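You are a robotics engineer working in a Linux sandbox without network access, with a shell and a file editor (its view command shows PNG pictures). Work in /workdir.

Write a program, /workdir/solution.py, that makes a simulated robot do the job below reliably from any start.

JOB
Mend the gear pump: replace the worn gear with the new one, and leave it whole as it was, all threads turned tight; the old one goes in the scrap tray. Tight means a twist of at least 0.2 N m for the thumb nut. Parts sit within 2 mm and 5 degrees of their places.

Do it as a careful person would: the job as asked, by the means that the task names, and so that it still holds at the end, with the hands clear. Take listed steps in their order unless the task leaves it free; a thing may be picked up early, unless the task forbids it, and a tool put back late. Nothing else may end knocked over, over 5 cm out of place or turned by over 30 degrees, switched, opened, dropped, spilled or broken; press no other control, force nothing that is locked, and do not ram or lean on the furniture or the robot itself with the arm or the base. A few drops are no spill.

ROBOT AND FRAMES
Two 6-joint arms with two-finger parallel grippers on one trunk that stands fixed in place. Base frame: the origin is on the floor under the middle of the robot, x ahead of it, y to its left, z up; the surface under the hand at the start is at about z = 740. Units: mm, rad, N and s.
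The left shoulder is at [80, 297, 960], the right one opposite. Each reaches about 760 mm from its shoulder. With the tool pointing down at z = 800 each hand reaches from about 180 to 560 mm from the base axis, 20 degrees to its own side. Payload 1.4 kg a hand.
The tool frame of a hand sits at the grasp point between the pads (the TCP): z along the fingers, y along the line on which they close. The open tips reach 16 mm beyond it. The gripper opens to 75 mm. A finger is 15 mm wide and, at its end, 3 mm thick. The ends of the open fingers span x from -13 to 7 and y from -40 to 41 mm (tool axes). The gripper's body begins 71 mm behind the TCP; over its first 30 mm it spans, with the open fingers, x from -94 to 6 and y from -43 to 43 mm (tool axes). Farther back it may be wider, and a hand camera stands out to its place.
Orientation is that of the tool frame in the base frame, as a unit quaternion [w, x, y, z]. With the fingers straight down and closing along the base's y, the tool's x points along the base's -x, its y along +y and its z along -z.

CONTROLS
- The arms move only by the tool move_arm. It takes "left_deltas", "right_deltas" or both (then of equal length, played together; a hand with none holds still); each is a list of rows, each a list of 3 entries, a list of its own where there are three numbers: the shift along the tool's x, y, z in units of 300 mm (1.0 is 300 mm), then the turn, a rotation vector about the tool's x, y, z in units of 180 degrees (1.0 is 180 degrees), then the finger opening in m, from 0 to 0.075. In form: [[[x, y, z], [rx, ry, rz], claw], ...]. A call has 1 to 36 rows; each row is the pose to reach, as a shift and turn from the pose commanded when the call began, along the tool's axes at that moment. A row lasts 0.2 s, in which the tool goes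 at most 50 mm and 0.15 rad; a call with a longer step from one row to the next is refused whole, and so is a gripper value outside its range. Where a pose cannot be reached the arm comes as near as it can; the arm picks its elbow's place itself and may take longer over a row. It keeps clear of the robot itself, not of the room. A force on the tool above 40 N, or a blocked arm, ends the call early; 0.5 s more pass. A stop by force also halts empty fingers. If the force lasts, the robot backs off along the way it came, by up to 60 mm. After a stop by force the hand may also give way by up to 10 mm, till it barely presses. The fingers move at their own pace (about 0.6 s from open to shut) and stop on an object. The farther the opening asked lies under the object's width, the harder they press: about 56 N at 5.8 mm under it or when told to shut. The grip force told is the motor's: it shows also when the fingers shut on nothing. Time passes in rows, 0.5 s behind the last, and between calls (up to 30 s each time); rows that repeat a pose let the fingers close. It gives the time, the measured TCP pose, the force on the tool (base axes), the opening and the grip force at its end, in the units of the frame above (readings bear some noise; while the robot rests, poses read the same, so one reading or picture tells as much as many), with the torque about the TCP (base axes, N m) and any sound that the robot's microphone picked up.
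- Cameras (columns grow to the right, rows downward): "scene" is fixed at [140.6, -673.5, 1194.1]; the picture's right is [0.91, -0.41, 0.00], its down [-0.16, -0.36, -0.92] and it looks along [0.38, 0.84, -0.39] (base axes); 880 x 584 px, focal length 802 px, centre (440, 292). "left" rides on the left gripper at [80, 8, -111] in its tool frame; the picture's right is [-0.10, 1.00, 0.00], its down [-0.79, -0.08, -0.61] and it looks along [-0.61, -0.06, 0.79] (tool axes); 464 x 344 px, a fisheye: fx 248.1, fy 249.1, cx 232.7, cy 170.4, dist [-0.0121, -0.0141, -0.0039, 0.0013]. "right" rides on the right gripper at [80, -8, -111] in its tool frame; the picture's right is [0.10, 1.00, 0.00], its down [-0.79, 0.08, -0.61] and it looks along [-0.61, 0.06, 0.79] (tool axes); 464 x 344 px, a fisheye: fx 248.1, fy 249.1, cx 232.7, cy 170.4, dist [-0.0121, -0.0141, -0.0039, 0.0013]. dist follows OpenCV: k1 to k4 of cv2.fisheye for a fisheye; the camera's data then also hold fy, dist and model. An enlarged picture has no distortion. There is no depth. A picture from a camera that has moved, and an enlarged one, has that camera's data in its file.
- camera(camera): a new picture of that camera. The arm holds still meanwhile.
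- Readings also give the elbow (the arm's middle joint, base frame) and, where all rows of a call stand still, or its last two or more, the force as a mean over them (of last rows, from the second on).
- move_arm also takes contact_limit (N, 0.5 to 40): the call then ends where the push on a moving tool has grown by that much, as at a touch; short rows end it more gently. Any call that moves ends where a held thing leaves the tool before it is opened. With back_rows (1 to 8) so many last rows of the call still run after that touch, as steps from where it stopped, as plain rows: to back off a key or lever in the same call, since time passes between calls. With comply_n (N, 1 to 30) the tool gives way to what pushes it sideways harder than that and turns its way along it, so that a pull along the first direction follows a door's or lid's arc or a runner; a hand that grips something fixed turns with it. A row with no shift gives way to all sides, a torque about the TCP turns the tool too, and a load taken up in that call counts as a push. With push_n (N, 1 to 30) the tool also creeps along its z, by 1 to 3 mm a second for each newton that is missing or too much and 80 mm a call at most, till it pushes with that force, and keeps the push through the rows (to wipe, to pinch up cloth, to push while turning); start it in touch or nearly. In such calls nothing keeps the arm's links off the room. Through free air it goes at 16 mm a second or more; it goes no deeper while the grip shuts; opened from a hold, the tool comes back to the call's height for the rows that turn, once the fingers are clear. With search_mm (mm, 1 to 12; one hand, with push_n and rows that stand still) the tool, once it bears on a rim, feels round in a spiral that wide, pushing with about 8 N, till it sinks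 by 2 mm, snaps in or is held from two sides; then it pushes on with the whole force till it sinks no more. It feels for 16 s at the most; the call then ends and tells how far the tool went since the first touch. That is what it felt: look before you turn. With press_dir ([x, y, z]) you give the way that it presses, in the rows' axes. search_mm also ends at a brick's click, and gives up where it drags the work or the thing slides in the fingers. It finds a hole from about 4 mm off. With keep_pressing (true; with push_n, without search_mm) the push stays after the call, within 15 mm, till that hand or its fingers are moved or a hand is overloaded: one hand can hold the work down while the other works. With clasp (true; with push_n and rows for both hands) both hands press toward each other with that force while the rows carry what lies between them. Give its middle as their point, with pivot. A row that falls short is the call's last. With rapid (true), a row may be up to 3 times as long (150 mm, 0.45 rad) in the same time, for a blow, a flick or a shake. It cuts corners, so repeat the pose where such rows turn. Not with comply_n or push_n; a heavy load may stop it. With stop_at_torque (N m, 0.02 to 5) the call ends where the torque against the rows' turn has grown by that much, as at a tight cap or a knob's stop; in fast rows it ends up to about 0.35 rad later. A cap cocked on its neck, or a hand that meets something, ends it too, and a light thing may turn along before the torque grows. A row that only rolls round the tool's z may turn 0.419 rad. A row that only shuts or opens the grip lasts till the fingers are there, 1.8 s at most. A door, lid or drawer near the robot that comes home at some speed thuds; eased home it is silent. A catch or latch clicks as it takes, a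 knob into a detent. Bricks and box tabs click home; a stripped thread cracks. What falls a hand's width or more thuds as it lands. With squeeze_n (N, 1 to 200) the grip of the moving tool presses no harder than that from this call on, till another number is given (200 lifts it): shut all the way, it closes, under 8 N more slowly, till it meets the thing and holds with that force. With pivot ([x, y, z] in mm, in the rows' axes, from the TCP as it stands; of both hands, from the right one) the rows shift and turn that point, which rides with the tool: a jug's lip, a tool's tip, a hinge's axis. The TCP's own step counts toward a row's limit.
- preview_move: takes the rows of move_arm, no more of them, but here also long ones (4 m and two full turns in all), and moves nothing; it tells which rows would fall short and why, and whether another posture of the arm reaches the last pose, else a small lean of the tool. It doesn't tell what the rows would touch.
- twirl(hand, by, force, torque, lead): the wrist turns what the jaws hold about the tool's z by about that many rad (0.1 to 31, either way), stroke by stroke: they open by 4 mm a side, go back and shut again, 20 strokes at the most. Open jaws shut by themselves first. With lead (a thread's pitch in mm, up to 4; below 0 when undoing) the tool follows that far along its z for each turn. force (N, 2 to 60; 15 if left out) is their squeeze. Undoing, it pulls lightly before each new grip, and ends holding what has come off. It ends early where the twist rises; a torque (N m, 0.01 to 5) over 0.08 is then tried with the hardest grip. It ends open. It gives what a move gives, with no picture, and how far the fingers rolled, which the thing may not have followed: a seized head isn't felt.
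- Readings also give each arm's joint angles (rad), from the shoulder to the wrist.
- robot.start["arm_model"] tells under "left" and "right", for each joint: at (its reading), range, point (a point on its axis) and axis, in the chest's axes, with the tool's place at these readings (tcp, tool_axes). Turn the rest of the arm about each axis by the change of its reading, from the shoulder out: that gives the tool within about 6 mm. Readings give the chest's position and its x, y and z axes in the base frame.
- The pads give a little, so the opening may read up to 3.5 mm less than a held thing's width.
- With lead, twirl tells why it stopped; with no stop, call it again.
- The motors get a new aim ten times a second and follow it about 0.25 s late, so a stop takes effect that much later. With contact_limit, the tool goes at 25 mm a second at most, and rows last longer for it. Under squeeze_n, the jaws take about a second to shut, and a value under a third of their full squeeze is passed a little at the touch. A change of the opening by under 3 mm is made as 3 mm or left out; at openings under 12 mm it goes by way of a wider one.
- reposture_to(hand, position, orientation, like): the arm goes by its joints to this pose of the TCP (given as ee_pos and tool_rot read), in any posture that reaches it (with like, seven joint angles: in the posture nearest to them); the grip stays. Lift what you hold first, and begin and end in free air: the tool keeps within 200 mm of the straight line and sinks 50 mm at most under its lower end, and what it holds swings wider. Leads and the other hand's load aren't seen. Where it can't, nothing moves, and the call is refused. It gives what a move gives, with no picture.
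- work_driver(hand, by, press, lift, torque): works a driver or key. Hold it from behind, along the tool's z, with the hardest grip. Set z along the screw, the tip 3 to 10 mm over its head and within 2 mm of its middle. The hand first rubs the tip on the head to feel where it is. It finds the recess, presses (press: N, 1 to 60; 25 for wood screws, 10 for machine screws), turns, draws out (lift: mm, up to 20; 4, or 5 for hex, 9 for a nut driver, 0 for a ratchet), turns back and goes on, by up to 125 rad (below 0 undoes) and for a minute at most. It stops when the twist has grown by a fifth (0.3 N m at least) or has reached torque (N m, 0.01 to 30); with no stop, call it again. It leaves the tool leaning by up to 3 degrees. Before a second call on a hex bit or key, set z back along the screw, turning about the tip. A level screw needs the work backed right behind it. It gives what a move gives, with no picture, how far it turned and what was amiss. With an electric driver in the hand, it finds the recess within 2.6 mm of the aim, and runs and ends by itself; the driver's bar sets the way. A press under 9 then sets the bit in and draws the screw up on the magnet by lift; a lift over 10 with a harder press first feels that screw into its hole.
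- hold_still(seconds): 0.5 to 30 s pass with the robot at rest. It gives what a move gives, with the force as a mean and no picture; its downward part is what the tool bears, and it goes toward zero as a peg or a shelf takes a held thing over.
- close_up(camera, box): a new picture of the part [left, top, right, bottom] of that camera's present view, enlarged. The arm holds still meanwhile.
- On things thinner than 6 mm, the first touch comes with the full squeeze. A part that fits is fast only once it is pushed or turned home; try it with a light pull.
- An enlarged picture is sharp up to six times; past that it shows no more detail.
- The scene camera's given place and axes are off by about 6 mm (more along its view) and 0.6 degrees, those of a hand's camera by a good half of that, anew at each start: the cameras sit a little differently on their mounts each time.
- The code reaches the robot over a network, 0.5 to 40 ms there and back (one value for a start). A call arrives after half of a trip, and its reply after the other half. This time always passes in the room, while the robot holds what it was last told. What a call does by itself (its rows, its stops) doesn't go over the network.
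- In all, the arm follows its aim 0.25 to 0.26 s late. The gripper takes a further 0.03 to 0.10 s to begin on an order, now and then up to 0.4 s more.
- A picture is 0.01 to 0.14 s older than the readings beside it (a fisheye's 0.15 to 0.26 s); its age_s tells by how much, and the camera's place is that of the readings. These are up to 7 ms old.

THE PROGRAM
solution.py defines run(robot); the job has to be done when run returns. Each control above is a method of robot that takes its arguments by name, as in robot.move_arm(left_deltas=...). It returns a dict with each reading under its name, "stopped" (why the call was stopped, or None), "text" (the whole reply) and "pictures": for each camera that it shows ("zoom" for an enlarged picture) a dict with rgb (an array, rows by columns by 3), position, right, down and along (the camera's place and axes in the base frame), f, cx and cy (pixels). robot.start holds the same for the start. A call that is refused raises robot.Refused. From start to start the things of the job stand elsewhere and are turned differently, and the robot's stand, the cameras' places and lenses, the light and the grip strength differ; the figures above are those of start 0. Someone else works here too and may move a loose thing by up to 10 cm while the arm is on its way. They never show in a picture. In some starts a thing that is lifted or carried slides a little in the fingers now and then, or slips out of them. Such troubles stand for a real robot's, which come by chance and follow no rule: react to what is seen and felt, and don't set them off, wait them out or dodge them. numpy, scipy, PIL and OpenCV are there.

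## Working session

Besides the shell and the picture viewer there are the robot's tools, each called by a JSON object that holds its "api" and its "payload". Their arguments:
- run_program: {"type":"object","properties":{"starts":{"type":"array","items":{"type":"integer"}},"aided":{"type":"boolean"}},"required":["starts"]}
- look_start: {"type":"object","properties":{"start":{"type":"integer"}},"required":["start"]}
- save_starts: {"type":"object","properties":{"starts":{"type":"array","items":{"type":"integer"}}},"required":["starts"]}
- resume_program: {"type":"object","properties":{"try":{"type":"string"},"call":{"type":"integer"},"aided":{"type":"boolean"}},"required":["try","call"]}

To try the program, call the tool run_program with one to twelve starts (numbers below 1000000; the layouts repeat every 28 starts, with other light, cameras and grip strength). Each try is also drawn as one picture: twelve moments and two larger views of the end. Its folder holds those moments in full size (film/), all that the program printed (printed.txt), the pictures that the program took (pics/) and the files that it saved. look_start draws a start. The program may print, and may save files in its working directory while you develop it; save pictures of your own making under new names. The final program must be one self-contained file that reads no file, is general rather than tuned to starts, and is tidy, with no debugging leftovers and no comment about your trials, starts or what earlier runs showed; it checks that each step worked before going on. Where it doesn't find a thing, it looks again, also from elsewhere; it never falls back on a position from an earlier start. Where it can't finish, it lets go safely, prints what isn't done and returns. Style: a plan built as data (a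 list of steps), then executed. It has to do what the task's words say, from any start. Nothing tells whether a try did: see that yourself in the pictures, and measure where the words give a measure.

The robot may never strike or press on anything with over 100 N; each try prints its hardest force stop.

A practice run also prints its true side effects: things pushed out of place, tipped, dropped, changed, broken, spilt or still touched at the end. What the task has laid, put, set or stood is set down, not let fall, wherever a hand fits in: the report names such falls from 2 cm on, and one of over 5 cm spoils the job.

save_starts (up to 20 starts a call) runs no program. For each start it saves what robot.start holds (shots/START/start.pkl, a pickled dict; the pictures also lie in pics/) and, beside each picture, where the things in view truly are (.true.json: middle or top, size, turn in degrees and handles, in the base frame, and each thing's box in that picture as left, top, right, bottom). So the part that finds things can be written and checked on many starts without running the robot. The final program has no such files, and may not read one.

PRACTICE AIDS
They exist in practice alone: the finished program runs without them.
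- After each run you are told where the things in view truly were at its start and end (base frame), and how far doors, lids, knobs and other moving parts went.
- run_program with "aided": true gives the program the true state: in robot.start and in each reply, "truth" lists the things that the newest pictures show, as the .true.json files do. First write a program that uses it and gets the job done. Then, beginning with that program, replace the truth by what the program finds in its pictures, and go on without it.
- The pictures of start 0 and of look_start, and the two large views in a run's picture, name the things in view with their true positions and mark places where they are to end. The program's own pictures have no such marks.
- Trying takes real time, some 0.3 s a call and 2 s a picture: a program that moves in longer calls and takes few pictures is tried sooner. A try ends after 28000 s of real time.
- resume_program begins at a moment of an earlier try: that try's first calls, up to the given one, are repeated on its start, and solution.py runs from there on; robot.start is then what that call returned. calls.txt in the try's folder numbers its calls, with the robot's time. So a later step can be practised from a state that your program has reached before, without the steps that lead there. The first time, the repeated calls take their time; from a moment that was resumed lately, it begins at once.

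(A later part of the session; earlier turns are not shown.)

```bash
cd /workdir/dev; sed -n 108,135p arm.py; echo ......; cat job.py
```

```text
    def aim(self):
        return self.true_for(self.goal)

    def slack(self, true):
        return self.links(self.read_for(true))[2]

    def bearing(self, point):
        return np.arctan2(point[1] - self.base[1], point[0] - self.base[0])

    def heading(self, frame):
        """The hand's yaw, counted within the range of its wrist."""
        middle = self.bearing(frame[:3, 3])
        return middle + wrap(np.arctan2(-frame[0, 1], frame[1, 1]) - middle)

    def within_reach(self, true, margin=5):
        inward = unit((self.base - true[:3, 3]) * [1, 1, 0])
        tries = (shifted(true, inward * step) for step in range(0, 300, 6))
        return next((item for item in tries if self.slack(item) > margin), true)

    def learn(self, slopes, miss, noise):
        moved = difference(self.read, self.last_sight)
        kept = np.exp(-(np.linalg.norm(moved[:3]) + 200 * np.linalg.norm(moved[3:])) / 400 - 0.15)
        fade = np.r_[np.ones(9), np.full(9, kept), np.ones(3)]
        self.doubt = self.doubt * np.outer(fade, fade) + np.diag(np.r_[np.zeros(9), self.PLAY ** 2, 0, 0, 0] * (1 - fade ** 2))
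        miss = miss + slopes @ (self.error * (1 - fade))
        gain = self.doubt @ slopes.T @ np.linalg.inv(slopes @ self.doubt @ slopes.T + noise)
        self.error = self.error * fade + gain @ miss
        self.doubt = self.doubt - gain @ slopes @ self.doubt
......


# ---------------------------------------------------------------- seeing and carrying

Way = namedtuple("Way", "cost yaw pitch goal")
NO_WAY = Way(np.inf, 0, 0, None)
EASY_PITCH = np.radians(15)
VANTAGES = [(320, 120), (290, 320), (400, -30), (420, 200), (270, -100), (270, 450), (420, -200), (420, 380)]
TIPPING = 108
COARSE, FINE = (4, 2.5, 1.5, 1, 0.6, 0.35), (2, 1.2, 0.6, 0.35)


class Bench:
    """What is known of the things on the table, and the skills of finding, taking and placing them."""

    def __init__(self, robot):
        self.left, self.right = Arm(robot, "left"), Arm(robot, "right")
        self.pump, self.holder, self.tray = Thing("pump"), Thing("gear holder"), Thing("scrap tray")
        self.new_gear, self.worn_gear, self.sound_gear = Thing("new gear"), Thing("worn gear"), Thing("sound gear")
        self.plate, self.cover = Thing("wear plate", pose([0, 0, PLATE_SEAT])), Thing("cover", pose([0, 0, COVER_SEAT]))
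        self.nuts = [Thing("thumb nut", pose([x, y, NUT_SEAT])) for x, y in STUDS]
        self.things = [self.pump, self.holder, self.tray, self.new_gear, self.worn_gear, self.sound_gear,
                       self.plate, self.cover, *self.nuts]
        self.bare_votes, self.clutter = np.zeros((2, *CELLS.shape[:2]))
        self.update_pump()

    def update_pump(self):
        seated = [thing for thing in self.things if thing.seat is not None]
        self.pump.parts = [(HOUSING, pose())] + [(thing.shape, thing.seat) for thing in seated]
        if self.pump.frame is not None:
            for thing in seated:
                thing.frame, thing.lost = self.pump.frame @ thing.seat, False

    def standing(self, *but):
        """The things that rest at known places."""
        return [thing for thing in self.things if thing.frame is not None and not thing.lost
                and thing not in (self.left.held, self.right.held, *but)]

    def blockers(self, arm, thing):
        """What may hide a thing from the arm's camera."""
        others = [other for other in self.standing(thing) if not (thing is self.pump and other.seat is not None)]
        held = [(arm.held.shape, arm.tool @ arm.hold)] if arm.held else []
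        return arm.fingers() + held + [(other.shape, other.frame) for other in others]

    def sight(self, arm, reach=10, view=None):
        """Corrects the arm from a close picture of its landmark; returns the picture if that worked."""
        mark = self.pump if arm is self.left else self.tray
        if view is None:
            arm.pause()
            view = arm.close_view(mark.cloud(arm.landmark), reach)
        guesses = [arm.landmark @ upright((0, 0, 0), yaw) for yaw in ((-0.08, 0, 0.08) if reach > 20 else (0,))]
        fit = search([view], mark.parts, guesses, reach, (8, 8, 8, 4, 4, 4), self.blockers(arm, mark), 2,
                     widths=COARSE if reach > 10 else FINE)
        before = arm.tool; shot('sight', view, mark.parts, fit, self.blockers(arm, mark))  #DEV
        if fit.score < 0.42 or fit.count < 80:
            log(f'  sight FAILED {fit.score:.2f} {fit.count}')  #DEV
            return self.sight(arm, 25, view) if reach < 25 else None
        arm.anchor(fit)
        log(f'  sight {fit.score:.2f} {fit.count} corr', dd(difference(arm.tool, before)))  #DEV
        mark.frame = arm.landmark
        self.update_pump()
        return view.seen_from(arm.tool @ arm.mount)

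    def recognise(self, arm, thing, guesses, reach):
        """Takes a close picture around the guessed frames; if it shows the thing, notes where."""
        view = arm.close_view(np.vstack([thing.cloud(guess) for guess in guesses]), reach + 4)
        blockers = self.blockers(arm, thing)
        tilt = 4 if arm.landmark is None else 1.5
        spread = (10, 10, 3, 8, 8, 10) if tilt_of(guesses[-1]) > 15 else (10, 10, 2 * tilt, tilt, tilt, 8)
        fit = search([view], thing.parts, guesses, reach, spread, blockers, max(1.5, reach / 14),
                     min(4 + len(guesses) // 8, 14), (2.5, 1.2, 0.6, 0.35) if thing.round else COARSE)
        whole = len(visible_edges(view, thing.parts, fit.frame, ())[0])
        found = fit.score > 0.5 and fit.count > max(50, 0.55 * whole)
        shot(thing.name, view, thing.parts, fit, blockers)  #DEV
        log(f'  look {thing.name} {found} {fit.score:.2f} {fit.count}/{whole} at', fit.frame[:3, 3], f'tilt {tilt_of(fit.frame):.0f} yaw {np.degrees(yaw_of(fit.frame)):.0f}')  #DEV
        if found:
            if thing.frame is not None and not thing.round and abs(wrap(yaw_of(fit.frame) - yaw_of(thing.frame))) > np.pi / 2:
                fit.frame = fit.frame @ upright((0, 0, 0), np.pi)
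            thing.frame, thing.lost = fit.frame, False
        return found

    def look(self, arm, thing, reach=14):
        """Looks closely at a thing where it is thought to be."""
        if thing.seat is not None:
            return self.sight(arm) is not None
        arm.pause()
        point = [*apply(thing.frame, thing.shape.centre)[:2], TABLE]
        return self.recognise(arm, thing, [thing.frame], reach) or self.recognise(arm, thing, list(thing.poses(point)), 25)

    def scan(self, arm, vantage, wanted):
        """Looks over the table from a high place, notes where it is bare, and looks for the lost things."""
        self.travel(arm, arm.within_reach(tool_pose([*vantage, TABLE + 240], 0, np.radians(10))), 75)
        arm.pause()
        view = arm.wide_view()
        hand = hand_clouds(arm.tool, arm.width)
        if arm.landmark is not None:
            tint = from_above(view, tints(view, hand + [thing.cloud(thing.frame) for thing in self.standing()]), 0)
            self.bare_votes += (tint[..., 3] > 0.9) * np.where(looks_bare(tint), 1, -0.7)
        for thing in wanted:
            if thing.lost:
                tint = tints(view, hand + [other.cloud(other.frame) for other in self.standing()])
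                for point in likely_places(view, tint, thing.kind):
                    if self.recognise(arm, thing, list(thing.poses(point)), 20 + thing.shape.radius / 5):
                        break

    def find(self, arm, thing):
        """Looks for a thing from one place after another, first near where it was last seen."""
        thing.lost = True
        near = [] if thing.frame is None else [(-70, 0), (-110, 110), (-110, -110), (30, 0)]
        for vantage in [thing.frame[:2, 3] + off for off in near] + [(x, y * arm.sign) for x, y in VANTAGES]:
            self.scan(arm, vantage, [thing])
            if not thing.lost:
                return
        raise Trouble(f"the {thing.name} was not found")

    def check_grip(self, arm, view=None):
        """Measures how the held thing sits in the fingers."""
        thing = arm.held
        if view is None:
            arm.pause()
            view = arm.close_view(thing.cloud(arm.tool @ arm.hold), 10)
        view, blockers = view.seen_from(arm.mount), fingers(arm.width)
        point = arm.hold[:3, :3].T @ (arm.lever - arm.hold[:3, 3])
        for tips, slides in (((0,), (0, 4)), (range(-30, 31, 6), (0, 5, 10))):
            guesses = [nudged(arm.hold, np.r_[0, 0, slide, 0, np.radians(tip), 0], point) for tip in tips for slide in slides]
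            if thing.kind.shape is GEAR:
                guesses = [guess @ upright((0, 0, 0), yaw) for guess in guesses for yaw in np.radians([-10, 0, 10])]
            fit = search([view], thing.parts, guesses, 4 + len(tips) // 2, (3, 1.5, 3, 2, 5, 4), blockers, 1, 3 + len(tips) // 2, FINE)
            shot('held', view, thing.parts, fit, blockers)  #DEV
            log(f'  held {thing.name} {fit.score:.2f} {fit.count} moved', dd(difference(fit.frame, arm.hold)), f'tilt {tilt_of(arm.tool @ fit.frame):.1f} w {arm.width:.1f}')  #DEV
            if fit.score > 0.5:
                change = difference(fit.frame, arm.hold)
                slight = np.linalg.norm(change[:3]) + 30 * np.linalg.norm(change[3:]) < 2.5
                arm.hold = displaced(arm.hold, change / 2) if slight and arm.hold_seen else fit.frame
                arm.hold_seen = True
                return

    def clearance(self, tool, opening, arm=None):
        """The least gap from the hand, with what the arm holds, to the table and the things on it."""
        own = hand_points(opening)
        points, margins = apply(tool, own), 0.07 * (16 - own[:, 2])
        if arm and arm.held:
            cloud = arm.held.cloud(tool @ arm.hold)
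            points, margins = np.vstack([points, cloud]), np.r_[margins, np.zeros(len(cloud))]
        heights = ndimage.map_coordinates(self.clutter, ((points - CELLS[0, 0])[:, :2] / CELL).T, order=1, mode="nearest")
        gaps = points[:, 2] - TABLE - heights
        for thing in self.standing():
            if np.linalg.norm(thing.frame[:3, 3] - tool[:3, 3]) < thing.shape.radius + 200:
                gaps = np.minimum(gaps, thing.shape.distance(apply(inverse(thing.frame), points)))
        return (gaps - margins).min()

    def room_beside(self, things):
        """How far each cell of the table lies from these things."""
        room = np.full(CELLS.shape[:2], np.inf)
        for thing in things:
            middle = apply(thing.frame, thing.shape.centre)
            local = apply(inverse(upright(middle, yaw_of(thing.frame))), CELLS)[..., :2]
            half = thing.shape.radius * 0.8 if thing.round else thing.shape.box[1, :2] + 20 * (thing is self.pump)
            room = np.minimum(room, np.linalg.norm(np.maximum(np.abs(local) - half, 0), axis=-1))
        return room

    def room_to_roll(self):
        """How far each cell lies from the table's front edge."""
        rows = np.mean(self.bare_votes > 0, 1)
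        return CELLS[..., 0] - CELLS[np.argmax(rows > rows.max() / 2), 0, 0]

    def note_clutter(self):
        """Takes all else that stands beside and behind the pump for a steep hill, to be kept clear of."""
        other = (self.bare_votes < 0) & (self.room_beside(self.standing()) > 20) & (CELLS[..., 0] > self.pump.frame[0, 3])
        other = cv2.morphologyEx(other.astype(np.uint8), cv2.MORPH_CLOSE, np.ones((7, 7), np.uint8))
        self.clutter = np.minimum(1.9 * CELL * np.maximum(ndimage.distance_transform_edt(other) - 2, 0), 200)

    def park(self, arm):
        if not arm.parked:
            self.travel(arm, tool_pose([270, 380 * arm.sign, TABLE + 240], 0, EASY_PITCH), 75)
            arm.parked = True

    def travel(self, arm, target, opening=None):
        """Goes to target over what lies on the way; a held thing is carried no higher than it has to be."""
        other = self.right if arm is self.left else self.left
        if target[1, 3] * arm.sign < 370:
            self.park(other)
        arm.parked, start = False, arm.aim
        width, gap = max(arm.width, opening or 0), 14 if arm.held else 24
        way = [start, *arm.way(start, target, 20)]
        heights = np.array([frame[2, 3] for frame in way])
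        levels = np.full(len(way), heights.min()) if arm.held else heights.copy()
        for index, frame in enumerate(way):
            while levels[index] < TABLE + 240:
                lack = gap - self.clearance(raised(frame, levels[index] - heights[index]), width, arm)
                if lack <= 0:
                    break
                levels[index] += max(lack, 3)
        apart = np.abs(np.subtract.outer(range(len(way)), range(len(way))))
        levels[[0, -1]] = np.maximum(levels, heights)[[0, -1]]
        levels = (levels - (24 if arm.held else 6) * np.maximum(apart - 1, 0)).max(1)
        way = [raised(frame, rise) for frame, rise in zip(way, levels - heights)]
        if levels[0] > heights[0] + 1:
            arm.move(way[0], pace=12)
        arm.move(*way[1:], target, opening=opening, pace=32)

    def strain(self, arm, thing, tool, hover):
        """How awkward it is to have the hand at a thing in this pose; infinite if it can't be had."""
        slack = min(arm.slack(tool), arm.slack(raised(tool, hover))) - 2 * thing.kind.weight
        gap = self.clearance(tool, self.opening_for(thing)) if slack > 1 else -1
        if gap < 0:
            return np.inf
        pitch = -np.arcsin(np.clip(tool[2, 0], -1, 1))
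        sideways = arm.heading(tool) - arm.bearing(tool[:3, 3])
        return 12 / slack + 2 / (gap + 1) + 0.2 * sideways ** 2 + 3 * (pitch - np.radians(10)) ** 2

    @staticmethod
    def opening_for(thing):
        return min(75, thing.grip()[1] + 20)

    def grasps(self, arm, thing, pitches=range(-35, 50, 5)):
        """The ways in which the arm can take a thing, the easiest first."""
        found = {}
        for pitch in np.radians(pitches):
            for yaw in np.radians(range(0, 360, 15)):
                tool = thing.grasp(yaw, pitch)
                key = (round(arm.heading(tool), 3), pitch)
                if key not in found:
                    found[key] = Way(self.strain(arm, thing, tool, 35), *key, None)
        return sorted(way for way in found.values() if way.cost < np.inf)

    def best_goal(self, arm, thing, hold, place, frame):
        """The easiest pose of the tool that has the thing, held so, at its place."""
        best, back = (np.inf, None), inverse(hold)
        for spin in np.radians(range(0, 360, 15 if place.period < np.pi else 360)):
            goal = place.frame_for(thing, upright((0, 0, 0), spin) @ frame) @ back
            best = min(best, (self.strain(arm, thing, goal, place.hover), goal), key=lambda item: item[0])
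        return best

    def best_way(self, arm, thing, place, grasps=None):
        best, tried = NO_WAY, set()
        grasps = self.grasps(arm, thing) if grasps is None else grasps
        was_lost, thing.lost = thing.lost, True
        for way in grasps:
            key = way.pitch if thing.round and tilt_of(thing.frame) < 15 else way
            if way.cost < best.cost and key not in tried:
                tried.add(key)
                hold = inverse(thing.grasp(way.yaw, way.pitch)) @ thing.frame
                cost, goal = self.best_goal(arm, thing, hold, place, thing.frame)
                if way.cost + cost < best.cost:
                    best = way._replace(cost=way.cost + cost, goal=goal)
        thing.lost = was_lost
        return best

    def free_spots(self, thing, arms, count=4):
        """Bare places with room for a thing, in easy reach of the arms and near the pump."""
        room = ndimage.distance_transform_edt(np.pad(self.bare_votes > 0, 1))[1:-1, 1:-1] * CELL
        room = np.minimum(room, self.room_beside(self.standing(thing)))
        need = thing.shape.radius + (30 if thing.shape is GEAR else 18)
        near = self.pump.frame[:3, 3] + [-70, 150 if arms == {self.left} else -150, 0]
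        cost = np.linalg.norm(CELLS - near, axis=-1) + 12 * np.maximum(need - room, 0)
        for arm in arms:
            cost += 3 * np.maximum(np.abs(np.linalg.norm((CELLS - arm.base)[..., :2], axis=-1) - 360) - 60, 0)
        if thing.round:
            cost += 1.5 * np.maximum(130 - self.room_to_roll(), 0)
        cost[room < need - 16] = np.inf
        spots = []
        while len(spots) < count and cost.min() < np.inf:
            spots.append(CELLS.reshape(-1, 3)[cost.argmin()])
            cost[np.linalg.norm(CELLS - spots[-1], axis=-1) < 50] = np.inf
        return spots

    def take(self, arm, thing, way):
        """Closes the hand on a thing after a look from just above it, and takes over its weight."""
        opening = self.opening_for(thing)
        self.travel(arm, thing.grasp(way.yaw, way.pitch, 40), 75)
        for rise in (20, 0):
            before = thing.frame
            if not self.look(arm, thing, 26 if rise else 10):
                thing.lost = thing.seat is None
                raise Trouble(f"the {thing.name} was not seen where it had been")
            moved = np.linalg.norm(apply(thing.frame, thing.shape.centre) - apply(before, thing.shape.centre))
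            if moved > (35 if rise else 12) or thing.frame[:3, 2] @ before[:3, 2] < 0.9:
                raise Trouble(f"the {thing.name} has moved")
            if not rise:
                arm.settle(thing.grasp(way.yaw, way.pitch, 18), opening=opening, within=2.5, height=4)
            arm.settle(thing.grasp(way.yaw, way.pitch, rise), pace=8, within=1.2 if not rise else 3, height=1 if not rise else 4)
        self.close_on(arm, thing)
        self.lift(arm)

    def close_on(self, arm, thing):
        height, width, _ = thing.grip()
        arm.grip(0)
        log(f'  closed on {thing.name} w {arm.width:.1f} F', arm.force, arm.torque)  #DEV
        if not width - 4 < arm.width < width + 3:
            arm.grip(self.opening_for(thing))
            raise Trouble(f"the fingers missed the {thing.name}")
        hold = inverse(arm.tool) @ thing.frame
        arm.lever = apply(hold, [0, 0, height]) * [1, 0, 1]
        arm.hold = shifted(hold, arm.lever - apply(hold, [0, 0, height]))
        arm.held, arm.held_width, arm.hold_seen = thing, arm.width, False

    def lift(self, arm):
        """Raises the held thing clear of its seat or of the table."""
        thing, start = arm.held, arm.tool
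        arm.t0 = _R[0].t  #DEV
        arm.goal = arm.read
        arm.exert(*np.outer([0.5, 1], thing.kind.weight * UP))
        arm.move(raised(start, 16), pace=4)
        log('  lifted', dd(difference(arm.tool, start)), arm.force)  #DEV
        if arm.tool[2, 3] < start[2, 3] + 3:
            self.let_go(arm)
            raise Trouble(f"the {thing.name} did not come up")
        arm.settle(raised(start, 12 + (thing.kind.entry + 4 if thing.seat is not None else 8)), pace=4, within=3, height=4)
        thing.seat = None
        self.update_pump()

    def let_go(self, arm):
        thing = arm.held
        arm.relax()
        thing.frame, arm.held = arm.tool @ arm.hold, None
        arm.grip(arm.width + 20)
        self.update_pump()

    def goal_at(self, arm, place, rough):
        return place.frame_for(arm.held, rough @ arm.hold) @ inverse(arm.hold)

    def set_down(self, arm, spot, rough):
        """Lowers the held thing till the top bears it, and lets go."""
        thing = arm.held
        self.travel(arm, raised(self.goal_at(arm, spot, rough), 22))
        self.check_grip(arm)
        goal = self.goal_at(arm, spot, rough)
        arm.settle(raised(goal, 7), within=2.5, pace=8)
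        arm.move(goal, pace=3)
        arm.exert(*np.outer(np.linspace(thing.kind.weight, -1.2, 4)[1:], UP))
        log('  down', dd(difference(arm.tool, goal)), arm.force)  #DEV
        if arm.tool[2, 3] > goal[2, 3] + 12:
            self.bare_votes[np.linalg.norm((CELLS - spot.point)[..., :2], axis=-1) < thing.shape.radius] = -1
            arm.exert(thing.kind.weight * UP)
            raise Trouble(f"something lies where the {thing.name} was to go")
        self.let_go(arm)
        thing.frame = spot.frame_for(thing, thing.frame)

    def put_aside(self, arm):
        thing = arm.held
        for point in self.free_spots(thing, {arm}, 8):
            spot = Spot(point, min(thing.kind.rests, key=lambda rest: abs(rest - tilt_of(arm.tool @ arm.hold))))
            cost, goal = self.best_goal(arm, thing, arm.hold, spot, arm.tool @ arm.hold)
            if cost < 5:
                return self.set_down(arm, spot, goal)
        raise Trouble(f"there is no free place for the {thing.name}")

    def make_ready(self, arm):
        """Before the right arm works it takes its bearings from the tray, which may have been moved."""
        if arm is self.right and arm.parked:
            self.find(arm, self.tray)
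            arm.set_landmark(self.tray.frame)
            for off, yaw in (((-90, 50, 170), -0.5), ((-70, -40, 150), 0.5)):
                self.sight(arm, 14)
                self.travel(arm, arm.within_reach(tool_pose(self.tray.frame[:3, 3] + off, yaw, EASY_PITCH)), 75)
            if self.sight(arm, 14) is None:
                raise Trouble("the scrap tray was not seen well")

    def bring_near(self, arm, thing, place, pitches=range(-35, 50, 5)):
        """Sets a thing upright and passes it on by way of the table, till the arm can take it to place."""
        for count in range(7):
            if thing.lost:
                self.find(self.left if thing.frame is None or thing.frame[1, 3] > -60 else self.right, thing)
            tilt = tilt_of(thing.frame)
            way = self.best_way(arm, thing, place, self.grasps(arm, thing, pitches)) if tilt < 15 else NO_WAY
            log(f'  direct {thing.name} cost {way.cost:.2f}', np.degrees([way.yaw, way.pitch]))  #DEV
            if way.cost < 3 + 2 * count:
                return way
            options = []
            for carrier in (self.left, self.right):
                grasps = self.grasps(carrier, thing)
                for point in self.free_spots(thing, {carrier, arm}) if grasps else []:
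                    for rest in (rest for rest in (TIPPING,) + thing.kind.rests if rest < tilt + 10 and (rest != TIPPING or tilt > 150)):
                        step = self.best_way(carrier, thing, Spot(point, rest), grasps)
                        options.append((step.cost + rest / 8 + 3 * (carrier is not arm), carrier, Spot(point, rest), step))
            cost, carrier, spot, step = min(options, key=lambda option: option[0], default=(np.inf, 0, 0, 0))
            if cost == np.inf:
                if way.cost < np.inf:
                    return way
                break
            log(f'  relay by {carrier.side} to', spot.point, spot.tilt, f'cost {step.cost:.2f}', np.degrees([step.yaw, step.pitch]), 'goal pitch', -np.degrees(np.arcsin(step.goal[2, 0])).round())  #DEV
            self.make_ready(carrier)
            self.take(carrier, thing, step)
            self.set_down(carrier, spot, step.goal)
            self.travel(carrier, carrier.within_reach(tool_pose(spot.point + 110 * UP, carrier.bearing(spot.point), EASY_PITCH)), 75)
            thing.lost = not self.look(carrier, thing)
        raise Trouble(f"neither arm can bring the {thing.name} to its place")
```

```bash
cd /workdir/dev; cat steps.py
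```

```text
# ---------------------------------------------------------------- the job

THREAD, HEAD, TIGHT = 6.0, 19.5, 0.45


class Job(Bench):
    """The steps of the repair. Each can be begun anew from whatever state a trouble has left."""

    def ready_hands(self):
        for arm in (self.right, self.left):
            self.park(arm)
            for yaw in (0.5, -0.5, 0):
                arm.pause()
                if arm.calibrate():
                    break
                arm.move(tool_pose(arm.aim[:3, 3], yaw, EASY_PITCH))

    def over_pump(self, off, yaw, reach=10):
        arm = self.left
        self.travel(arm, arm.within_reach(tool_pose(self.pump.frame[:3, 3] + off, yaw, EASY_PITCH)), 75)
        return self.sight(arm, reach)

    def find_pump(self):
        arm = self.left
        arm.landmark, self.pump.lost = None, True
        for vantage in VANTAGES:
            self.scan(arm, vantage, [self.holder, self.pump])
            if not self.pump.lost:
                break
        else:
            raise Trouble("the pump was not found")
        self.holder.lost = True
        arm.set_landmark(self.pump.frame)
        self.sight(arm, 30)
        views = [self.over_pump(off, yaw, 14) for off, yaw in
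                 (((-50, 0, 170), 0), ((-40, 70, 140), -1.1), ((-40, -70, 140), 0.9), ((-30, 0, 130), 0))]
        if sum(view is not None for view in views) < 3:
            raise Trouble("the pump was not seen well")

    def survey(self):
        wanted = [self.tray, self.holder, self.new_gear]
        x, y = self.pump.frame[:2, 3]
        for count, vantage in enumerate([(x - 170, y + 200), (x - 170, y), (x - 170, y - 200), (x - 70, y - 260)] + VANTAGES):
            self.scan(self.left, vantage, wanted)
            if count >= 3 and not any(thing.lost for thing in wanted):
                break
        for thing in (self.tray, self.new_gear):
            if thing.lost:
                self.find(self.right, thing)
        self.note_clutter()
        Image.fromarray(np.uint8(np.dstack([self.clutter, (self.bare_votes > 0) * 120, self.clutter * 0]))[::-1, ::-1]).save('map.png')  #DEV

    def lay_out_new_gear(self):
        self.bring_near(self.left, self.new_gear, Seat(self.pump, pose([0, 0, 75]), 0), range(0, 30, 5))

    def sweep(self, stud):
        """The pitch, and the least and greatest yaw, with which the left hand can turn the nut on a stud."""
        arm, head, best = self.left, apply(self.pump.frame, [*stud, NUT_SEAT + HEAD]), (0, None)
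        yaws = arm.bearing(head) + np.radians(np.arange(-130, 131, 5))
        for pitch in np.radians([15, 20, 25, 30]):
            fits = [min(arm.slack(tool_pose(head + rise * UP, yaw, pitch, 9.5)) for rise in (-5, 30)) > 7 for yaw in yaws]
            runs, count = ndimage.label(fits)
            for run in range(1, count + 1):
                if np.sum(runs == run) > best[0] + 6:
                    best = np.sum(runs == run), (pitch, *yaws[runs == run][[0, -1]])
        if best[1] is None:
            raise Trouble("a thumb nut is out of reach")
        return best[1]

    def stroke(self, nut, pitch, start, end, **options):
        """Turns the held nut from one yaw to another, following the thread; returns why it stopped early, if it did."""
        arm, rise = self.left, (end - start) / (2 * np.pi)
        stopped = arm.move(nut.grasp(end, pitch, rise), depth=9.5, **options)
        nut.seat = raised(nut.seat, (arm.heading(arm.tool) - start) / (2 * np.pi))
        self.update_pump()
        return stopped

    def grip_nut(self, nut, yaw, pitch):
        arm = self.left
        self.travel(arm, nut.grasp(yaw, pitch, 32), 75)
        if self.sight(arm) is None:
            raise Trouble("the pump was not seen well")
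        arm.settle(nut.grasp(yaw, pitch, 18), opening=36, within=2.5, height=4)
        arm.settle(nut.grasp(yaw, pitch), pace=8, height=1.2)
        self.close_on(arm, nut)

    def regrip(self, nut, yaw, pitch):
        arm = self.left
        arm.held, arm.effort = None, np.zeros(3)
        arm.grip(36)
        arm.settle(nut.grasp(yaw, pitch), depth=9.5, within=3.5, height=2.5)
        self.close_on(arm, nut)

    def unscrew(self, index):
        arm, nut = self.left, self.nuts[index]
        if nut.seat is not None:
            pitch, low, high = self.sweep(STUDS[index])
            log('sweep', np.degrees([pitch, low, high]))  #DEV
            self.grip_nut(nut, low, pitch)
            for _ in range(int(2.2 * THREAD * 2 * np.pi / (high - low))):
                start = arm.tool
                arm.effort = 3.5 * UP * (nut.seat[2, 3] > NUT_SEAT + THREAD / 2)
                self.stroke(nut, pitch, low, high)
                log(f'  stroke z {nut.seat[2, 3]:.1f} rose {arm.tool[2, 3] - start[2, 3]:.1f}', dd(difference(arm.tool, arm.aim)), arm.force, arm.torque)  #DEV
                if arm.tool[2, 3] - start[2, 3] > 5:
                    break
                nut.seat[2, 3] = min(nut.seat[2, 3], NUT_SEAT + THREAD)
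                self.regrip(nut, low, pitch)
            else:
                raise Trouble("a thumb nut does not come off")
            arm.effort = nut.kind.weight * UP
            arm.settle(nut.grasp(high, pitch, 18), pace=4, within=3, height=4)
            nut.seat = None
            self.update_pump()
            self.put_aside(arm)
        if nut.lost:
            self.find(arm, nut)

    def lift_off(self, name):
        arm, thing = self.left, getattr(self, name)
        if thing.seat is not None:
            grasps = self.grasps(arm, thing, range(0, 35, 5))
            ways = [(self.best_way(arm, thing, Spot(point), grasps), Spot(point)) for point in self.free_spots(thing, {arm}, 3)]
            way, spot = min(ways, key=lambda item: item[0].cost, default=(NO_WAY, None))
            log('  way', way.cost, np.degrees([way.yaw, way.pitch]), spot.point)  #DEV
            if way is NO_WAY:
                raise Trouble(f"the {thing.name} can't be moved aside")
            self.take(arm, thing, way)
            self.set_down(arm, spot, way.goal)
        if thing.lost:
            self.find(arm, thing)

    def gear_in(self, view, bore):
        """The fit of the gear in a bore, in the pump's frame, and how brown the gear's face is."""
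        blockers = self.left.fingers() + [(HOUSING, self.pump.frame)]
        guesses = [self.pump.frame @ upright([*bore, GEAR_SEAT], yaw) for yaw in np.radians(range(0, 30, 5))]
        fit = search([view], self.worn_gear.parts, guesses, 1, (0.6, 0.6, 0.6, 1, 1, 6), blockers, 1, 6, (1, 0.6, 0.35))
        face = apply(self.pump.frame, np.c_[arc(*bore, 12), np.full(36, PLATE_SEAT)])
        red, _, blue = np.log(np.median(sample(view.rgb, view.project(face)[None])[0], 0) + 8.0)
        shot(f'bore{bore[1]}', view, self.worn_gear.parts, fit, blockers)  #DEV
        log(f'  bore {bore} {fit.score:.2f} {fit.count} phase {np.degrees(yaw_of(inverse(self.pump.frame) @ fit.frame)):.1f} brown {red - blue:.2f}')  #DEV
        return upright([*bore, GEAR_SEAT], yaw_of(inverse(self.pump.frame) @ fit.frame)), fit.score, red - blue

    def views_of_gears(self):
        for off, yaw in (((-20, 0, 120), 0), ((10, 0, 110), 0.3), ((0, 30, 120), -1.0), ((0, -30, 120), 1.0)):
            view = self.over_pump(off, yaw)
            if view is not None:
                yield view

    def tell_gears_apart(self):
        for view in self.views_of_gears():
            sound, worn = sorted((self.gear_in(view, bore) for bore in BORES), key=lambda gear: gear[2])
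            if worn[2] - sound[2] > 0.15 and min(worn[1], sound[1]) > 0.4:
                self.worn_gear.seat, self.sound_gear.seat = worn[0], sound[0]
                return self.update_pump()
        raise Trouble("the worn gear can't be told from the sound one")

    def take_out_worn_gear(self):
        arm, gear = self.left, self.worn_gear
        if gear.seat is not None:
            grasps = self.grasps(arm, gear, range(5, 35, 5))
            spots = [Spot(point) for point in self.free_spots(gear, {self.left, self.right})]
            way, spot = min(((self.best_way(arm, gear, spot, grasps), spot) for spot in spots),
                            key=lambda item: item[0].cost, default=(NO_WAY, None))
            log('  way', way.cost, np.degrees([way.yaw, way.pitch]), spot.point)  #DEV
            if way is NO_WAY:
                raise Trouble("the worn gear can't be moved aside")
            self.take(arm, gear, way)
            self.set_down(arm, spot, way.goal)
        if gear.lost:
            self.find(arm, gear)

    def in_tray(self):
        gear = self.worn_gear
        local = apply(inverse(self.tray.frame) @ gear.frame, GEAR.centre)
        return not gear.lost and np.all(np.abs(local) < [60, 45, 34])

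    def scrap_worn_gear(self):
        arm, gear = self.right, self.worn_gear
        self.make_ready(arm)
        if gear.lost:
            self.find(arm, gear)
        if not self.in_tray():
            way = self.bring_near(arm, gear, Spot(self.tray.frame[:3, 3] + 4 * UP))
            self.make_ready(arm)
            self.take(arm, gear, way)
            self.travel(arm, raised(way.goal, 50))
            if self.sight(arm, 25) is None:
                raise Trouble("the scrap tray has moved")
            self.set_down(arm, Spot(self.tray.frame[:3, 3] + 4 * UP), way.goal)
            self.travel(arm, arm.within_reach(raised(arm.aim, 70)), 75)
            gear.lost = not self.look(arm, gear)
        if not self.in_tray():
            raise Trouble("the worn gear is not seen in the scrap tray")

    def height_over(self, seat):
        arm = self.left
        return (arm.tool @ arm.hold)[2, 3] - seat.point[2]

    def line_up(self, seat, rough):
        """Brings the held thing just over its seat by sight; returns the tool's pose for the thing seated."""
        arm, entry = self.left, self.left.held.kind.entry
        for count in range(5):
            self.sight(arm)
            self.check_grip(arm)
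            goal = self.goal_at(arm, seat, rough)
            miss = difference(seat.frame_for(arm.held, arm.tool @ arm.hold), arm.tool @ arm.hold)
            log('  line up', dd(miss))  #DEV
            off = np.linalg.norm(miss[:2]) + 25 * abs(miss[5])
            if count == 4 or (off < 0.7 + 0.2 * count and np.linalg.norm(miss[3:5]) < 0.03 and -miss[2] < entry + 6):
                return goal
            if off > 3:
                arm.settle(raised(goal, max(-miss[2], entry + 4)), pace=6)
            arm.settle(raised(goal, entry + 3.5), pace=6, within=0.6, height=1.2)

    def slide_in(self, seat, goal, end):
        """Lowers the held thing in short steps, against its drift, and stirs it where it catches; tells if it got down."""
        arm, kind = self.left, self.left.held.kind
        stalls, push = 0, 0.0
        while stalls < 9 and self.height_over(seat) > end + 1.5:
            height = self.height_over(seat)
            entered = height < kind.entry - 2.5
            if entered:
                goal = shifted(goal, (arm.tool[:3, 3] - goal[:3, 3]) * [0.5, 0.5, 0])
            arm.goal = arm.read_for(raised(goal, max(end, height - (4 if entered else 2))))
            stir = arc(0, 0, 0.25 * stalls)[::4] * (-1) ** stalls if stalls > 2 else []
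            arm.exert(*[[x, y, kind.weight - push] for x, y in [*stir, (0, 0), (0, 0)]])
            miss = difference(arm.goal, arm.read)
            arm.trim += miss * [0.5, 0.5, 0, 0.5, 0.5, 0.5] * (not entered)
            sank = height - self.height_over(seat)
            log(f'  slide stalls {stalls} push {push:.1f} height {self.height_over(seat):.1f}', dd(-miss), arm.force)  #DEV
            stalls += sank < 0.7
            push = min(push + 0.5, 1.5 + entered) if sank < 0.7 else max(push - 0.3 * (sank > 3), 0)
        return self.height_over(seat) <= end + 1.5

    def insert(self, seat, rough, end):
        """Lets the held thing slide into its seat, down to the height end over it."""
        arm, thing = self.left, self.left.held
        self.travel(arm, raised(self.goal_at(arm, seat, rough), seat.hover))
        for _ in range(6):
            goal = self.line_up(seat, rough)
            trim = arm.trim.copy()
            if self.slide_in(seat, goal, end):
                return
            arm.trim, arm.effort = trim, thing.kind.weight * UP
            arm.settle(raised(goal, thing.kind.entry + 6), pace=4, within=2, height=3)
        raise Trouble(f"the {thing.name} does not go into its place")

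    def check_seat(self, thing, local):
        """Looks whether a part lies in the pump as it should; if not, notes how it lies."""
        best, thing.seat = Fit(None), local
        self.update_pump()
        for off, yaw in (((-50, 0, 110), 0), ((-40, 50, 110), -0.9), ((-40, -50, 110), 0.9)):
            view = self.over_pump(off, yaw)
            if view is not None:
                guesses = [self.pump.frame @ raised(local, rise) for rise in (0, 4, 9, 15, 22)]
                blockers = self.blockers(self.left, thing)
                fit = search([view], thing.parts, guesses, 2, (0.7, 0.7, 3, 2, 2, 4), blockers, 1, 8, FINE)
                shot('seated', view, thing.parts, fit, blockers)  #DEV
                fit.frame = inverse(self.pump.frame) @ fit.frame
                log(f'  seated {thing.name} {fit.score:.2f} {fit.count}', dd(difference(fit.frame, local)))  #DEV
                if fit.score > 0.42 and abs(fit.frame[2, 3] - local[2, 3]) < 2 and tilt_of(fit.frame) < 3:
                    return
                best = max(best, fit, key=lambda item: item.score)
        thing.seat, thing.lost = (best.frame, False) if best.score > 0.42 else (None, True)
        self.update_pump()
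        raise Trouble(f"the {thing.name} does not lie as it should")

    def fit_part(self, thing, local, period):
        arm, seat = self.left, Seat(self.pump, local, period)
        way = self.bring_near(arm, thing, seat, range(0, 35, 5))
        self.take(arm, thing, way)
        self.insert(seat, way.goal, 0)
        arm.exert(-2 * UP)
        log(f'  home {self.height_over(seat):.1f}')  #DEV
        self.let_go(arm)
        self.check_seat(thing, local)

    def fit_new_gear(self):
        for view in self.views_of_gears():
            seat, score, _ = self.gear_in(view, self.sound_gear.seat[:2, 3])
            if score > 0.4:
                self.sound_gear.seat = seat
                break
        sound = self.sound_gear.seat
        self.fit_part(self.new_gear, upright([0, -sound[1, 3], GEAR_SEAT], np.pi / 12 - yaw_of(sound)), np.pi / 6)

    def put_back(self, name, height):
        self.fit_part(getattr(self, name), pose([0, 0, height]), 2 * np.pi)

    def has_caught(self):
        """Tries the held nut with a light pull."""
        arm = self.left
        before = arm.tool[2, 3]
        arm.exert(3.5 * UP, 3.5 * UP)
        rise = arm.tool[2, 3] - before
        log(f'  pull rose {rise:.1f}')  #DEV
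        if rise > 3.5:
            arm.exert(*np.outer([2, 1, 0, -1, -2, -2.5], UP))
        else:
            arm.exert(np.zeros(3))
        return rise <= 3.5

    def start_nut(self, index):
        """Sets a nut on its stud and turns it till its thread has caught."""
        arm, nut = self.left, self.nuts[index]
        pitch, low, high = self.sweep(STUDS[index])
        seat = Seat(self.pump, pose([*STUDS[index], NUT_SEAT]), 0)
        self.take(arm, nut, self.bring_near(arm, nut, seat, [np.degrees(pitch)]))
        self.insert(seat, tool_pose(seat.point + HEAD * UP, high, pitch, 9.5), THREAD)
        for _ in range(4):
            nut.seat, arm.effort = raised(seat.local, THREAD), -2.5 * UP
            self.update_pump()
            self.stroke(nut, pitch, high, low, stop_at_torque=0.25)
            if self.has_caught():
                return self.regrip(nut, high, pitch)
            if self.height_over(seat) > THREAD + 3:
                break
            self.regrip(nut, high, pitch)
        nut.seat = None
        self.update_pump()
        raise Trouble("the thread of a thumb nut does not catch")

    def screw_on(self, index):
        """Runs a nut down its stud till it meets the cover."""
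        arm, nut = self.left, self.nuts[index]
        pitch, low, high = self.sweep(STUDS[index])
        if nut.seat is None:
            self.start_nut(index)
        else:
            self.grip_nut(nut, high, pitch)
        stops = 0
        while nut.seat[2, 3] > NUT_SEAT - 3:
            arm.effort = -2 * UP
            stops = stops + 1 if self.stroke(nut, pitch, high, low, stop_at_torque=0.25) else 0
            log(f'  stroke z {nut.seat[2, 3]:.1f} tool {arm.tool[2, 3]:.1f}', dd(difference(arm.tool, arm.aim)), arm.force, arm.torque, stops)  #DEV
            if stops and nut.seat[2, 3] < NUT_SEAT + 0.4 * stops + 0.1:
                self.let_go(arm)
                nut.seat[2, 3] = NUT_SEAT
                return self.update_pump()
            if stops == 3:
                break
            self.regrip(nut, high, pitch)
        self.let_go(arm)
        nut.seat[2, 3] = NUT_SEAT + THREAD / 3
        self.unscrew(index)
        raise Trouble("a thumb nut does not run down as it should")

    def tighten(self, index):
        """Turns a nut on in small steps, till the twist is well over what is asked for, friction of the joints included."""
        arm, nut = self.left, self.nuts[index]
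        pitch, low, high = self.sweep(STUDS[index])
        first = min(high, (low + high) / 2 + 0.7)
        self.grip_nut(nut, first, pitch)
        for _ in range(4):
            yaw, twists = first, [0, 0]
            while yaw > max(low + 0.1, first - 2):
                yaw -= np.clip(TIGHT - twists[-1], 0.15, 0.4) / 2.5
                arm.move(nut.grasp(yaw, pitch), depth=9.5)
                lag = arm.heading(arm.tool) - yaw
                twists.append((arm.torque[2] + 10 * lag) / 2)
                log(f'  twist {np.degrees(first - yaw):.0f} {twists[-1]:.2f} lag {np.degrees(lag):.1f}', arm.torque, arm.force, arm.width)  #DEV
                if min(twists[-2:]) > TIGHT:
                    return self.let_go(arm)
            self.regrip(nut, first, pitch)
        raise Trouble("a thumb nut does not get tight")

    def clear_hands(self):
        for arm in (self.left, self.right):
            self.park(arm)

    def recover(self):
        """Sets down what a hand still holds."""
        for arm in (self.left, self.right):
            if arm.held and arm.held.seat is not None:
                self.let_go(arm)
            elif arm.held:
                self.put_aside(arm)


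CROSSWISE = (0, 2, 1, 3)
PLAN = [
    ("get the hands ready", Job.ready_hands),
    ("find the pump", Job.find_pump),
    ("find the new gear, the tray and free places", Job.survey),
    ("stand the new gear up within reach", Job.lay_out_new_gear),
    *[(f"take off thumb nut {index + 1}", Job.unscrew, index) for index in range(4)],
    ("take off the cover", Job.lift_off, "cover"),
    ("take off the wear plate", Job.lift_off, "plate"),
    ("tell the worn gear from the sound one", Job.tell_gears_apart),
    ("take out the worn gear", Job.take_out_worn_gear),
    ("put the worn gear in the scrap tray", Job.scrap_worn_gear),
    ("fit the new gear", Job.fit_new_gear),
    ("put the wear plate back", Job.put_back, "plate", PLATE_SEAT),
    ("put the cover back", Job.put_back, "cover", COVER_SEAT),
    *[(f"screw on thumb nut {index + 1}", Job.screw_on, index) for index in CROSSWISE],
    *[(f"tighten thumb nut {index + 1}", Job.tighten, index) for index in CROSSWISE],
    ("take the hands clear", Job.clear_hands),
]
```

```bash
cd /workdir/dev; cat devrun.py dbg.py log.py go.sh build.sh show.sh stats.py env.py ed.py; ls /workdir /workdir/runs | head -150
```

```text
def play(job, first, last, tries=4):
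    for index in range(first, last):
        label, action, *args = PLAN[index]
        log('STEP', index, label, 'call', _R[0].n, 't', _R[0].t)
        for attempt in range(tries):
            try:
                job.recover()
                action(job, *args)
                break
            except (Trouble, job.left.robot.Refused) as trouble:
                log('TROUBLE', trouble);print('TROUBLE', index, trouble)
        else:
            return
        mark(job, index + 1)
from PIL import Image
def overlay(view,parts,frame,blockers=(),up=2,color=(255,0,255)):
    im=cv2.resize(view.rgb,None,fx=up,fy=up,interpolation=cv2.INTER_CUBIC)
    p,t=visible_edges(view,parts,frame,blockers)
    for u,v in view.project(apply(frame,p))*up: cv2.circle(im,(int(u*8-4),int(v*8-4)),8,color,-1,cv2.LINE_AA,3)
    return im
def tile(ims,out='/tmp/m.png',cols=3,w=None):
    if w: ims=[cv2.resize(i,(w,int(w*i.shape[0]/i.shape[1])),interpolation=cv2.INTER_AREA) for i in ims]
    H=max(i.shape[0] for i in ims);W=max(i.shape[1] for i in ims)
    M=np.zeros((H*((len(ims)+cols-1)//cols),W*min(cols,len(ims)),3),np.uint8)
    for k,i in enumerate(ims): M[k//cols*H:k//cols*H+i.shape[0],k%cols*W:k%cols*W+i.shape[1]]=i
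    Image.fromarray(M).save(out)
def given(pic):
    u,_,v=np.linalg.svd(np.array([pic['right'],pic['down'],pic['along']]).T)
    return pose(pic['position'],u@v)
np.set_printoptions(precision=2,suppress=True,linewidth=200)

import time,pickle,os,sys
_log=open('log.txt','w');_R=[None];_N=[0]
def log(*a): print(*a,file=_log,flush=True)
def short(r): return ' | '.join(l for l in r['text'].split('\n') if not l.startswith(('left_','right_','chest','t:')) and 'joints allow' not in l)
def dd(d): return np.r_[d[:3],np.degrees(d[3:])].round(1)
def shot(tag,view,parts,fit,blockers=()):
    _N[0]+=1;n=f'{_R[0].n if _R[0] else 0:04d}_{tag.replace(" ","")}'
    os.makedirs('o',exist_ok=True)
    Image.fromarray(overlay(view,parts,fit.frame,blockers,up=1)).save(f'o/{n}.jpg',quality=88)
    pickle.dump(dict(jpg=cv2.imencode('.jpg',view.rgb,[cv2.IMWRITE_JPEG_QUALITY,95])[1],focal=view.focal,middle=view.middle,dist=view.dist,place=view.place,frame=fit.frame,
        parts=[(_name(s),p) for s,p in parts],blockers=[(_name(s),p) for s,p in blockers]),open(f'o/{n}.pkl','wb'))
def _shapes(): return dict(HOUSING=HOUSING,PLATE=PLATE,COVER=COVER,NUT=NUT,GEAR=GEAR,TRAY=TRAY,HOLDER=HOLDER,F0=FINGERS[-1],F1=FINGERS[1])
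def _name(s): return next(k for k,v in _shapes().items() if v is s)
class Counting:
    def __init__(s,robot,n=0): s.r=robot;s.n=n;s.start=robot.start;s.Refused=robot.Refused;s.last=robot.start;s.t=0;_R[0]=s
    def __getattr__(s,name):
        if name.startswith('__'): raise AttributeError(name)
        f=getattr(s.r,name)
        def g(**k):
            s.last=f(**k);s.n+=1;s.t=s.last.get('t') or s.t;return s.last
        return g
class _P(pickle.Pickler):
    def persistent_id(s,o):
        if isinstance(o,Shape): return 'S'+_name(o)
        if isinstance(o,Kind): return 'K'+next(k for k,v in KINDS.items() if v is o)
        if isinstance(o,Counting): return 'R'
        if isinstance(o,type) and o.__name__ in ('Job','Arm','Thing','Seat','Spot','Way'): return 'C'+o.__name__
class _U(pickle.Unpickler):
    def persistent_load(s,k): return _R[0] if k=='R' else _shapes()[k[1:]] if k[0]=='S' else KINDS[k[1:]] if k[0]=='K' else globals()[k[1:]]
def mark(job,index):
    n=_R[0].n;_P(open(f'state{n}.pkl','wb')).dump((job,index));log(f'MARK call {n} t {_R[0].t} next step {index}')
def restore(robot,run,n):
    Counting(robot,n);return _U(open(f'/workdir/runs/{run}/state{n}.pkl','rb')).load()
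#!/bin/bash
# go.sh new LAST | go.sh RUN CALL LAST [FIRST]
cd /workdir/dev
if [ "$1" = new ]; then echo -e "def run(robot):\n    play(Job(Counting(robot)), 0, $2)" > /tmp/r.py
else echo -e "def run(robot):\n    job, index = restore(robot, '$1', $2)\n    play(job, ${4:-index}, $3)" > /tmp/r.py; fi
./build.sh job.py steps.py devrun.py /tmp/r.py; python -m pyflakes ../solution.py 2>/dev/null | grep -v "imported but\|redefinition"
#!/bin/bash
cd /workdir/dev; cat geo.py shapes.py vision.py arm.py things.py dbg.py log.py "$@" > ../solution.py
#!/bin/bash
# show.sh RUNDIR FROMSTEP [pattern to drop]
awk -v s="STEP $2 " 'index($0,s)==1{f=1} f' /workdir/runs/$1/log.txt | grep -v "${3:-settle\|MARK}" | cut -c1-${4:-170}
import sys,glob,re
for d in sorted(glob.glob(f'/workdir/runs/{sys.argv[1]}_*'),key=lambda s:int(s.split('start')[-1])):
    out=[];step=None;C={}
    for l in open(d+'/log.txt'):
        if l.startswith('STEP'): step=int(l.split()[1]);continue
        k=None
        if 'sight FAILED' in l: k='sightfail'
        elif 'settle' in l and 'False' in l: k='unsettled'
        elif 'out of reach' in l: k='reach'
        elif 'look' in l and 'False' in l and step>2: k='lookfail'
        elif 'slide stalls 8' in l: k='stall8'
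        elif 'relay' in l: k='relay'
        elif l.startswith('TROUBLE'): k='T:'+l[8:50].strip()
        elif 'left the tool' in l: k='slip'
        elif 'pull rose' in l and float(l.split()[-1])>2: k='pull'+l.split()[-1]
        elif '  held' in l and float(re.search(r' (\d\.\d\d) ',l).group(1))<0.52: k='heldfail'
        elif 'torque grew' in l: k='tq'
        if k: C.setdefault(k,[]).append(step)
    if C.get('tq')==[16,17,18,19]: del C['tq']
    print(d.split('/')[-1], '; '.join(f'{k} '+','.join(f'{s}'+(f'x{v.count(s)}' if v.count(s)>1 else '') for s in sorted(set(v))) for k,v in C.items()))
import os
_d='/workdir/dev/'
for _f in ('geo','shapes','vision','arm','things','dbg','off'): exec(open(_d+_f+'.py').read())
def truth(s,cam='scene'):
    d=json.load(open(f'/workdir/shots/{s}/pics/000_{cam}.true.json'))
    return d if isinstance(d,list) else d.get('things',d)
def alltruth(s):
    T={}
    for c in ('scene','left','right'):
        for o in truth(s,c): T[o['name']]=o
    return T
def rect(view,x0,x1,y0,y1,res=2,z=740):
    xs=np.arange(x1,x0,-res);ys=np.arange(y1,y0,-res)
    P=np.stack(np.meshgrid(ys,xs),-1)[...,::-1];P=np.dstack([P,np.full(P.shape[:2],z)])
    uv=view.project(P);im=sample(view.rgb,uv)
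    im[((P-view.eye)@view.place[:3,2])<=0]=0
    return im
def loadv(f):
    rgb,fo,mid,place,tool,width=pickle.load(open(f,'rb'))
    v=View(dict(rgb=rgb,f=fo[0],fy=fo[1],cx=mid[0],cy=mid[1]),place);v.tool=tool;v.width=width
    v.block=[(s,tool@p) for s,p in fingers(width)];return v
def big(v,k=2): return cv2.resize(v.rgb,None,fx=k,fy=k,interpolation=cv2.INTER_CUBIC)
def loadd(f):
    d=pickle.load(open(f,'rb'))
    v=View(dict(rgb=d['rgb'],f=d['focal'][0],fy=d['focal'][1],cx=d['middle'][0],cy=d['middle'][1],dist=d['dist']),d['place']);v.tool=d['tool'];v.width=d['width']
    v.block=[(s,v.tool@p) for s,p in fingers(v.width)];return v
def sub(f,*pairs):
    p='/workdir/dev/'+f;s=open(p).read()
    for a,b in zip(pairs[::2],pairs[1::2]):
        assert s.count(a)==1,(f,s.count(a),a)
        s=s.replace(a,b)
    open(p,'w').write(s)
def between(f,a,b,new):
    p='/workdir/dev/'+f;s=open(p).read();assert s.count(a)==1,(f,s.count(a),a);i=s.index(a);j=s.index(b,i+1) if b else len(s)
    open(p,'w').write(s[:i]+new+s[j:])
/workdir:
dev
pics
runs
shots
solution.py
start0

/workdir/runs:
002_start0
004_start0
005_start21
005_start26
005_start7
006_start0
006_start14
006_start4
007_start21
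008_start0
009_start0
010_start0
011_start0
012_start0
012_start14
013_start0
013_start17
013_start9
014_start0
014_start23
014_start7
015_start29
015_start30
015_start31
015_start32
015_start33
015_start37
015_start38
015_start39
015_start41
015_start46
015_start49
015_start53
016_start0
016_start4
017_start0
017_start23
017_start7
018_start0
018_start7
019_start0
020_start0
021_start0
022_start0
023_start1
023_start10
023_start11
023_start18
023_start2
023_start24
023_start25
023_start3
024_start25
025_start12
025_start13
025_start15
025_start16
025_start19
025_start20
025_start22
025_start25
025_start27
025_start5
025_start6
025_start8
```

```bash
cd /workdir/runs; for d in 01[5-9]* 02*; do if grep -q "left the tool" $d/log.txt 2>/dev/null; then echo "== $d"; grep -n "SLIP\|left the tool" $d/log.txt | cut -c1-150; fi; done; cd /workdir/dev; python mont.py 4 300 /workdir/runs/025_start{15,6,8,16,19,20,27}/map.png; cat mont.py; ls /workdir/runs/025_start6 | head -30
```

```text
== 023_start2
179:   STOP left stopped in row 5 (left hand): the held thing left the tool; the commanded pose is now the measured one
519:   STOP left stopped in row 5 (left hand): the held thing left the tool; the commanded pose is now the measured one
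== 023_start25
422:   STOP left stopped in row 5 (left hand): the held thing left the tool; the commanded pose is now the measured one
448:   STOP left stopped in row 7 (left hand): the held thing left the tool; the commanded pose is now the measured one
== 025_start6
227:   STOP left stopped in row 1 (left hand): the held thing left the tool; the commanded pose is now the measured one
228:   SLIP worn gear at [441.32 152.57 826.79] since 8.7 from [440.53 156.99 751.  ] call 352
import sys
from PIL import Image, ImageDraw
def mont(files,out,cols=2,w=700):
    ims=[Image.open(f).convert('RGB') for f in files]
    h=int(w*max(i.size[1]/i.size[0] for i in ims))
    M=Image.new('RGB',(w*min(cols,len(ims)),h*((len(ims)+cols-1)//cols)))
    for k,(f,i) in enumerate(zip(files,ims)):
        i=i.resize((w,int(w*i.size[1]/i.size[0])),Image.LANCZOS);ImageDraw.Draw(i).text((4,4),'/'.join(f.split('/')[-3:]),fill='yellow');M.paste(i,((k%cols)*w,(k//cols)*h))
    M.save(out)
if __name__=='__main__': mont(sys.argv[3:],'/tmp/m.png',int(sys.argv[1]),int(sys.argv[2]))
calls.txt
film
film.png
log.txt
map.png
o
pics
printed.txt
solution.py
state104.pkl
state161.pkl
state218.pkl
state25.pkl
state276.pkl
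state302.pkl
state328.pkl
state332.pkl
state47.pkl
state6.pkl
```

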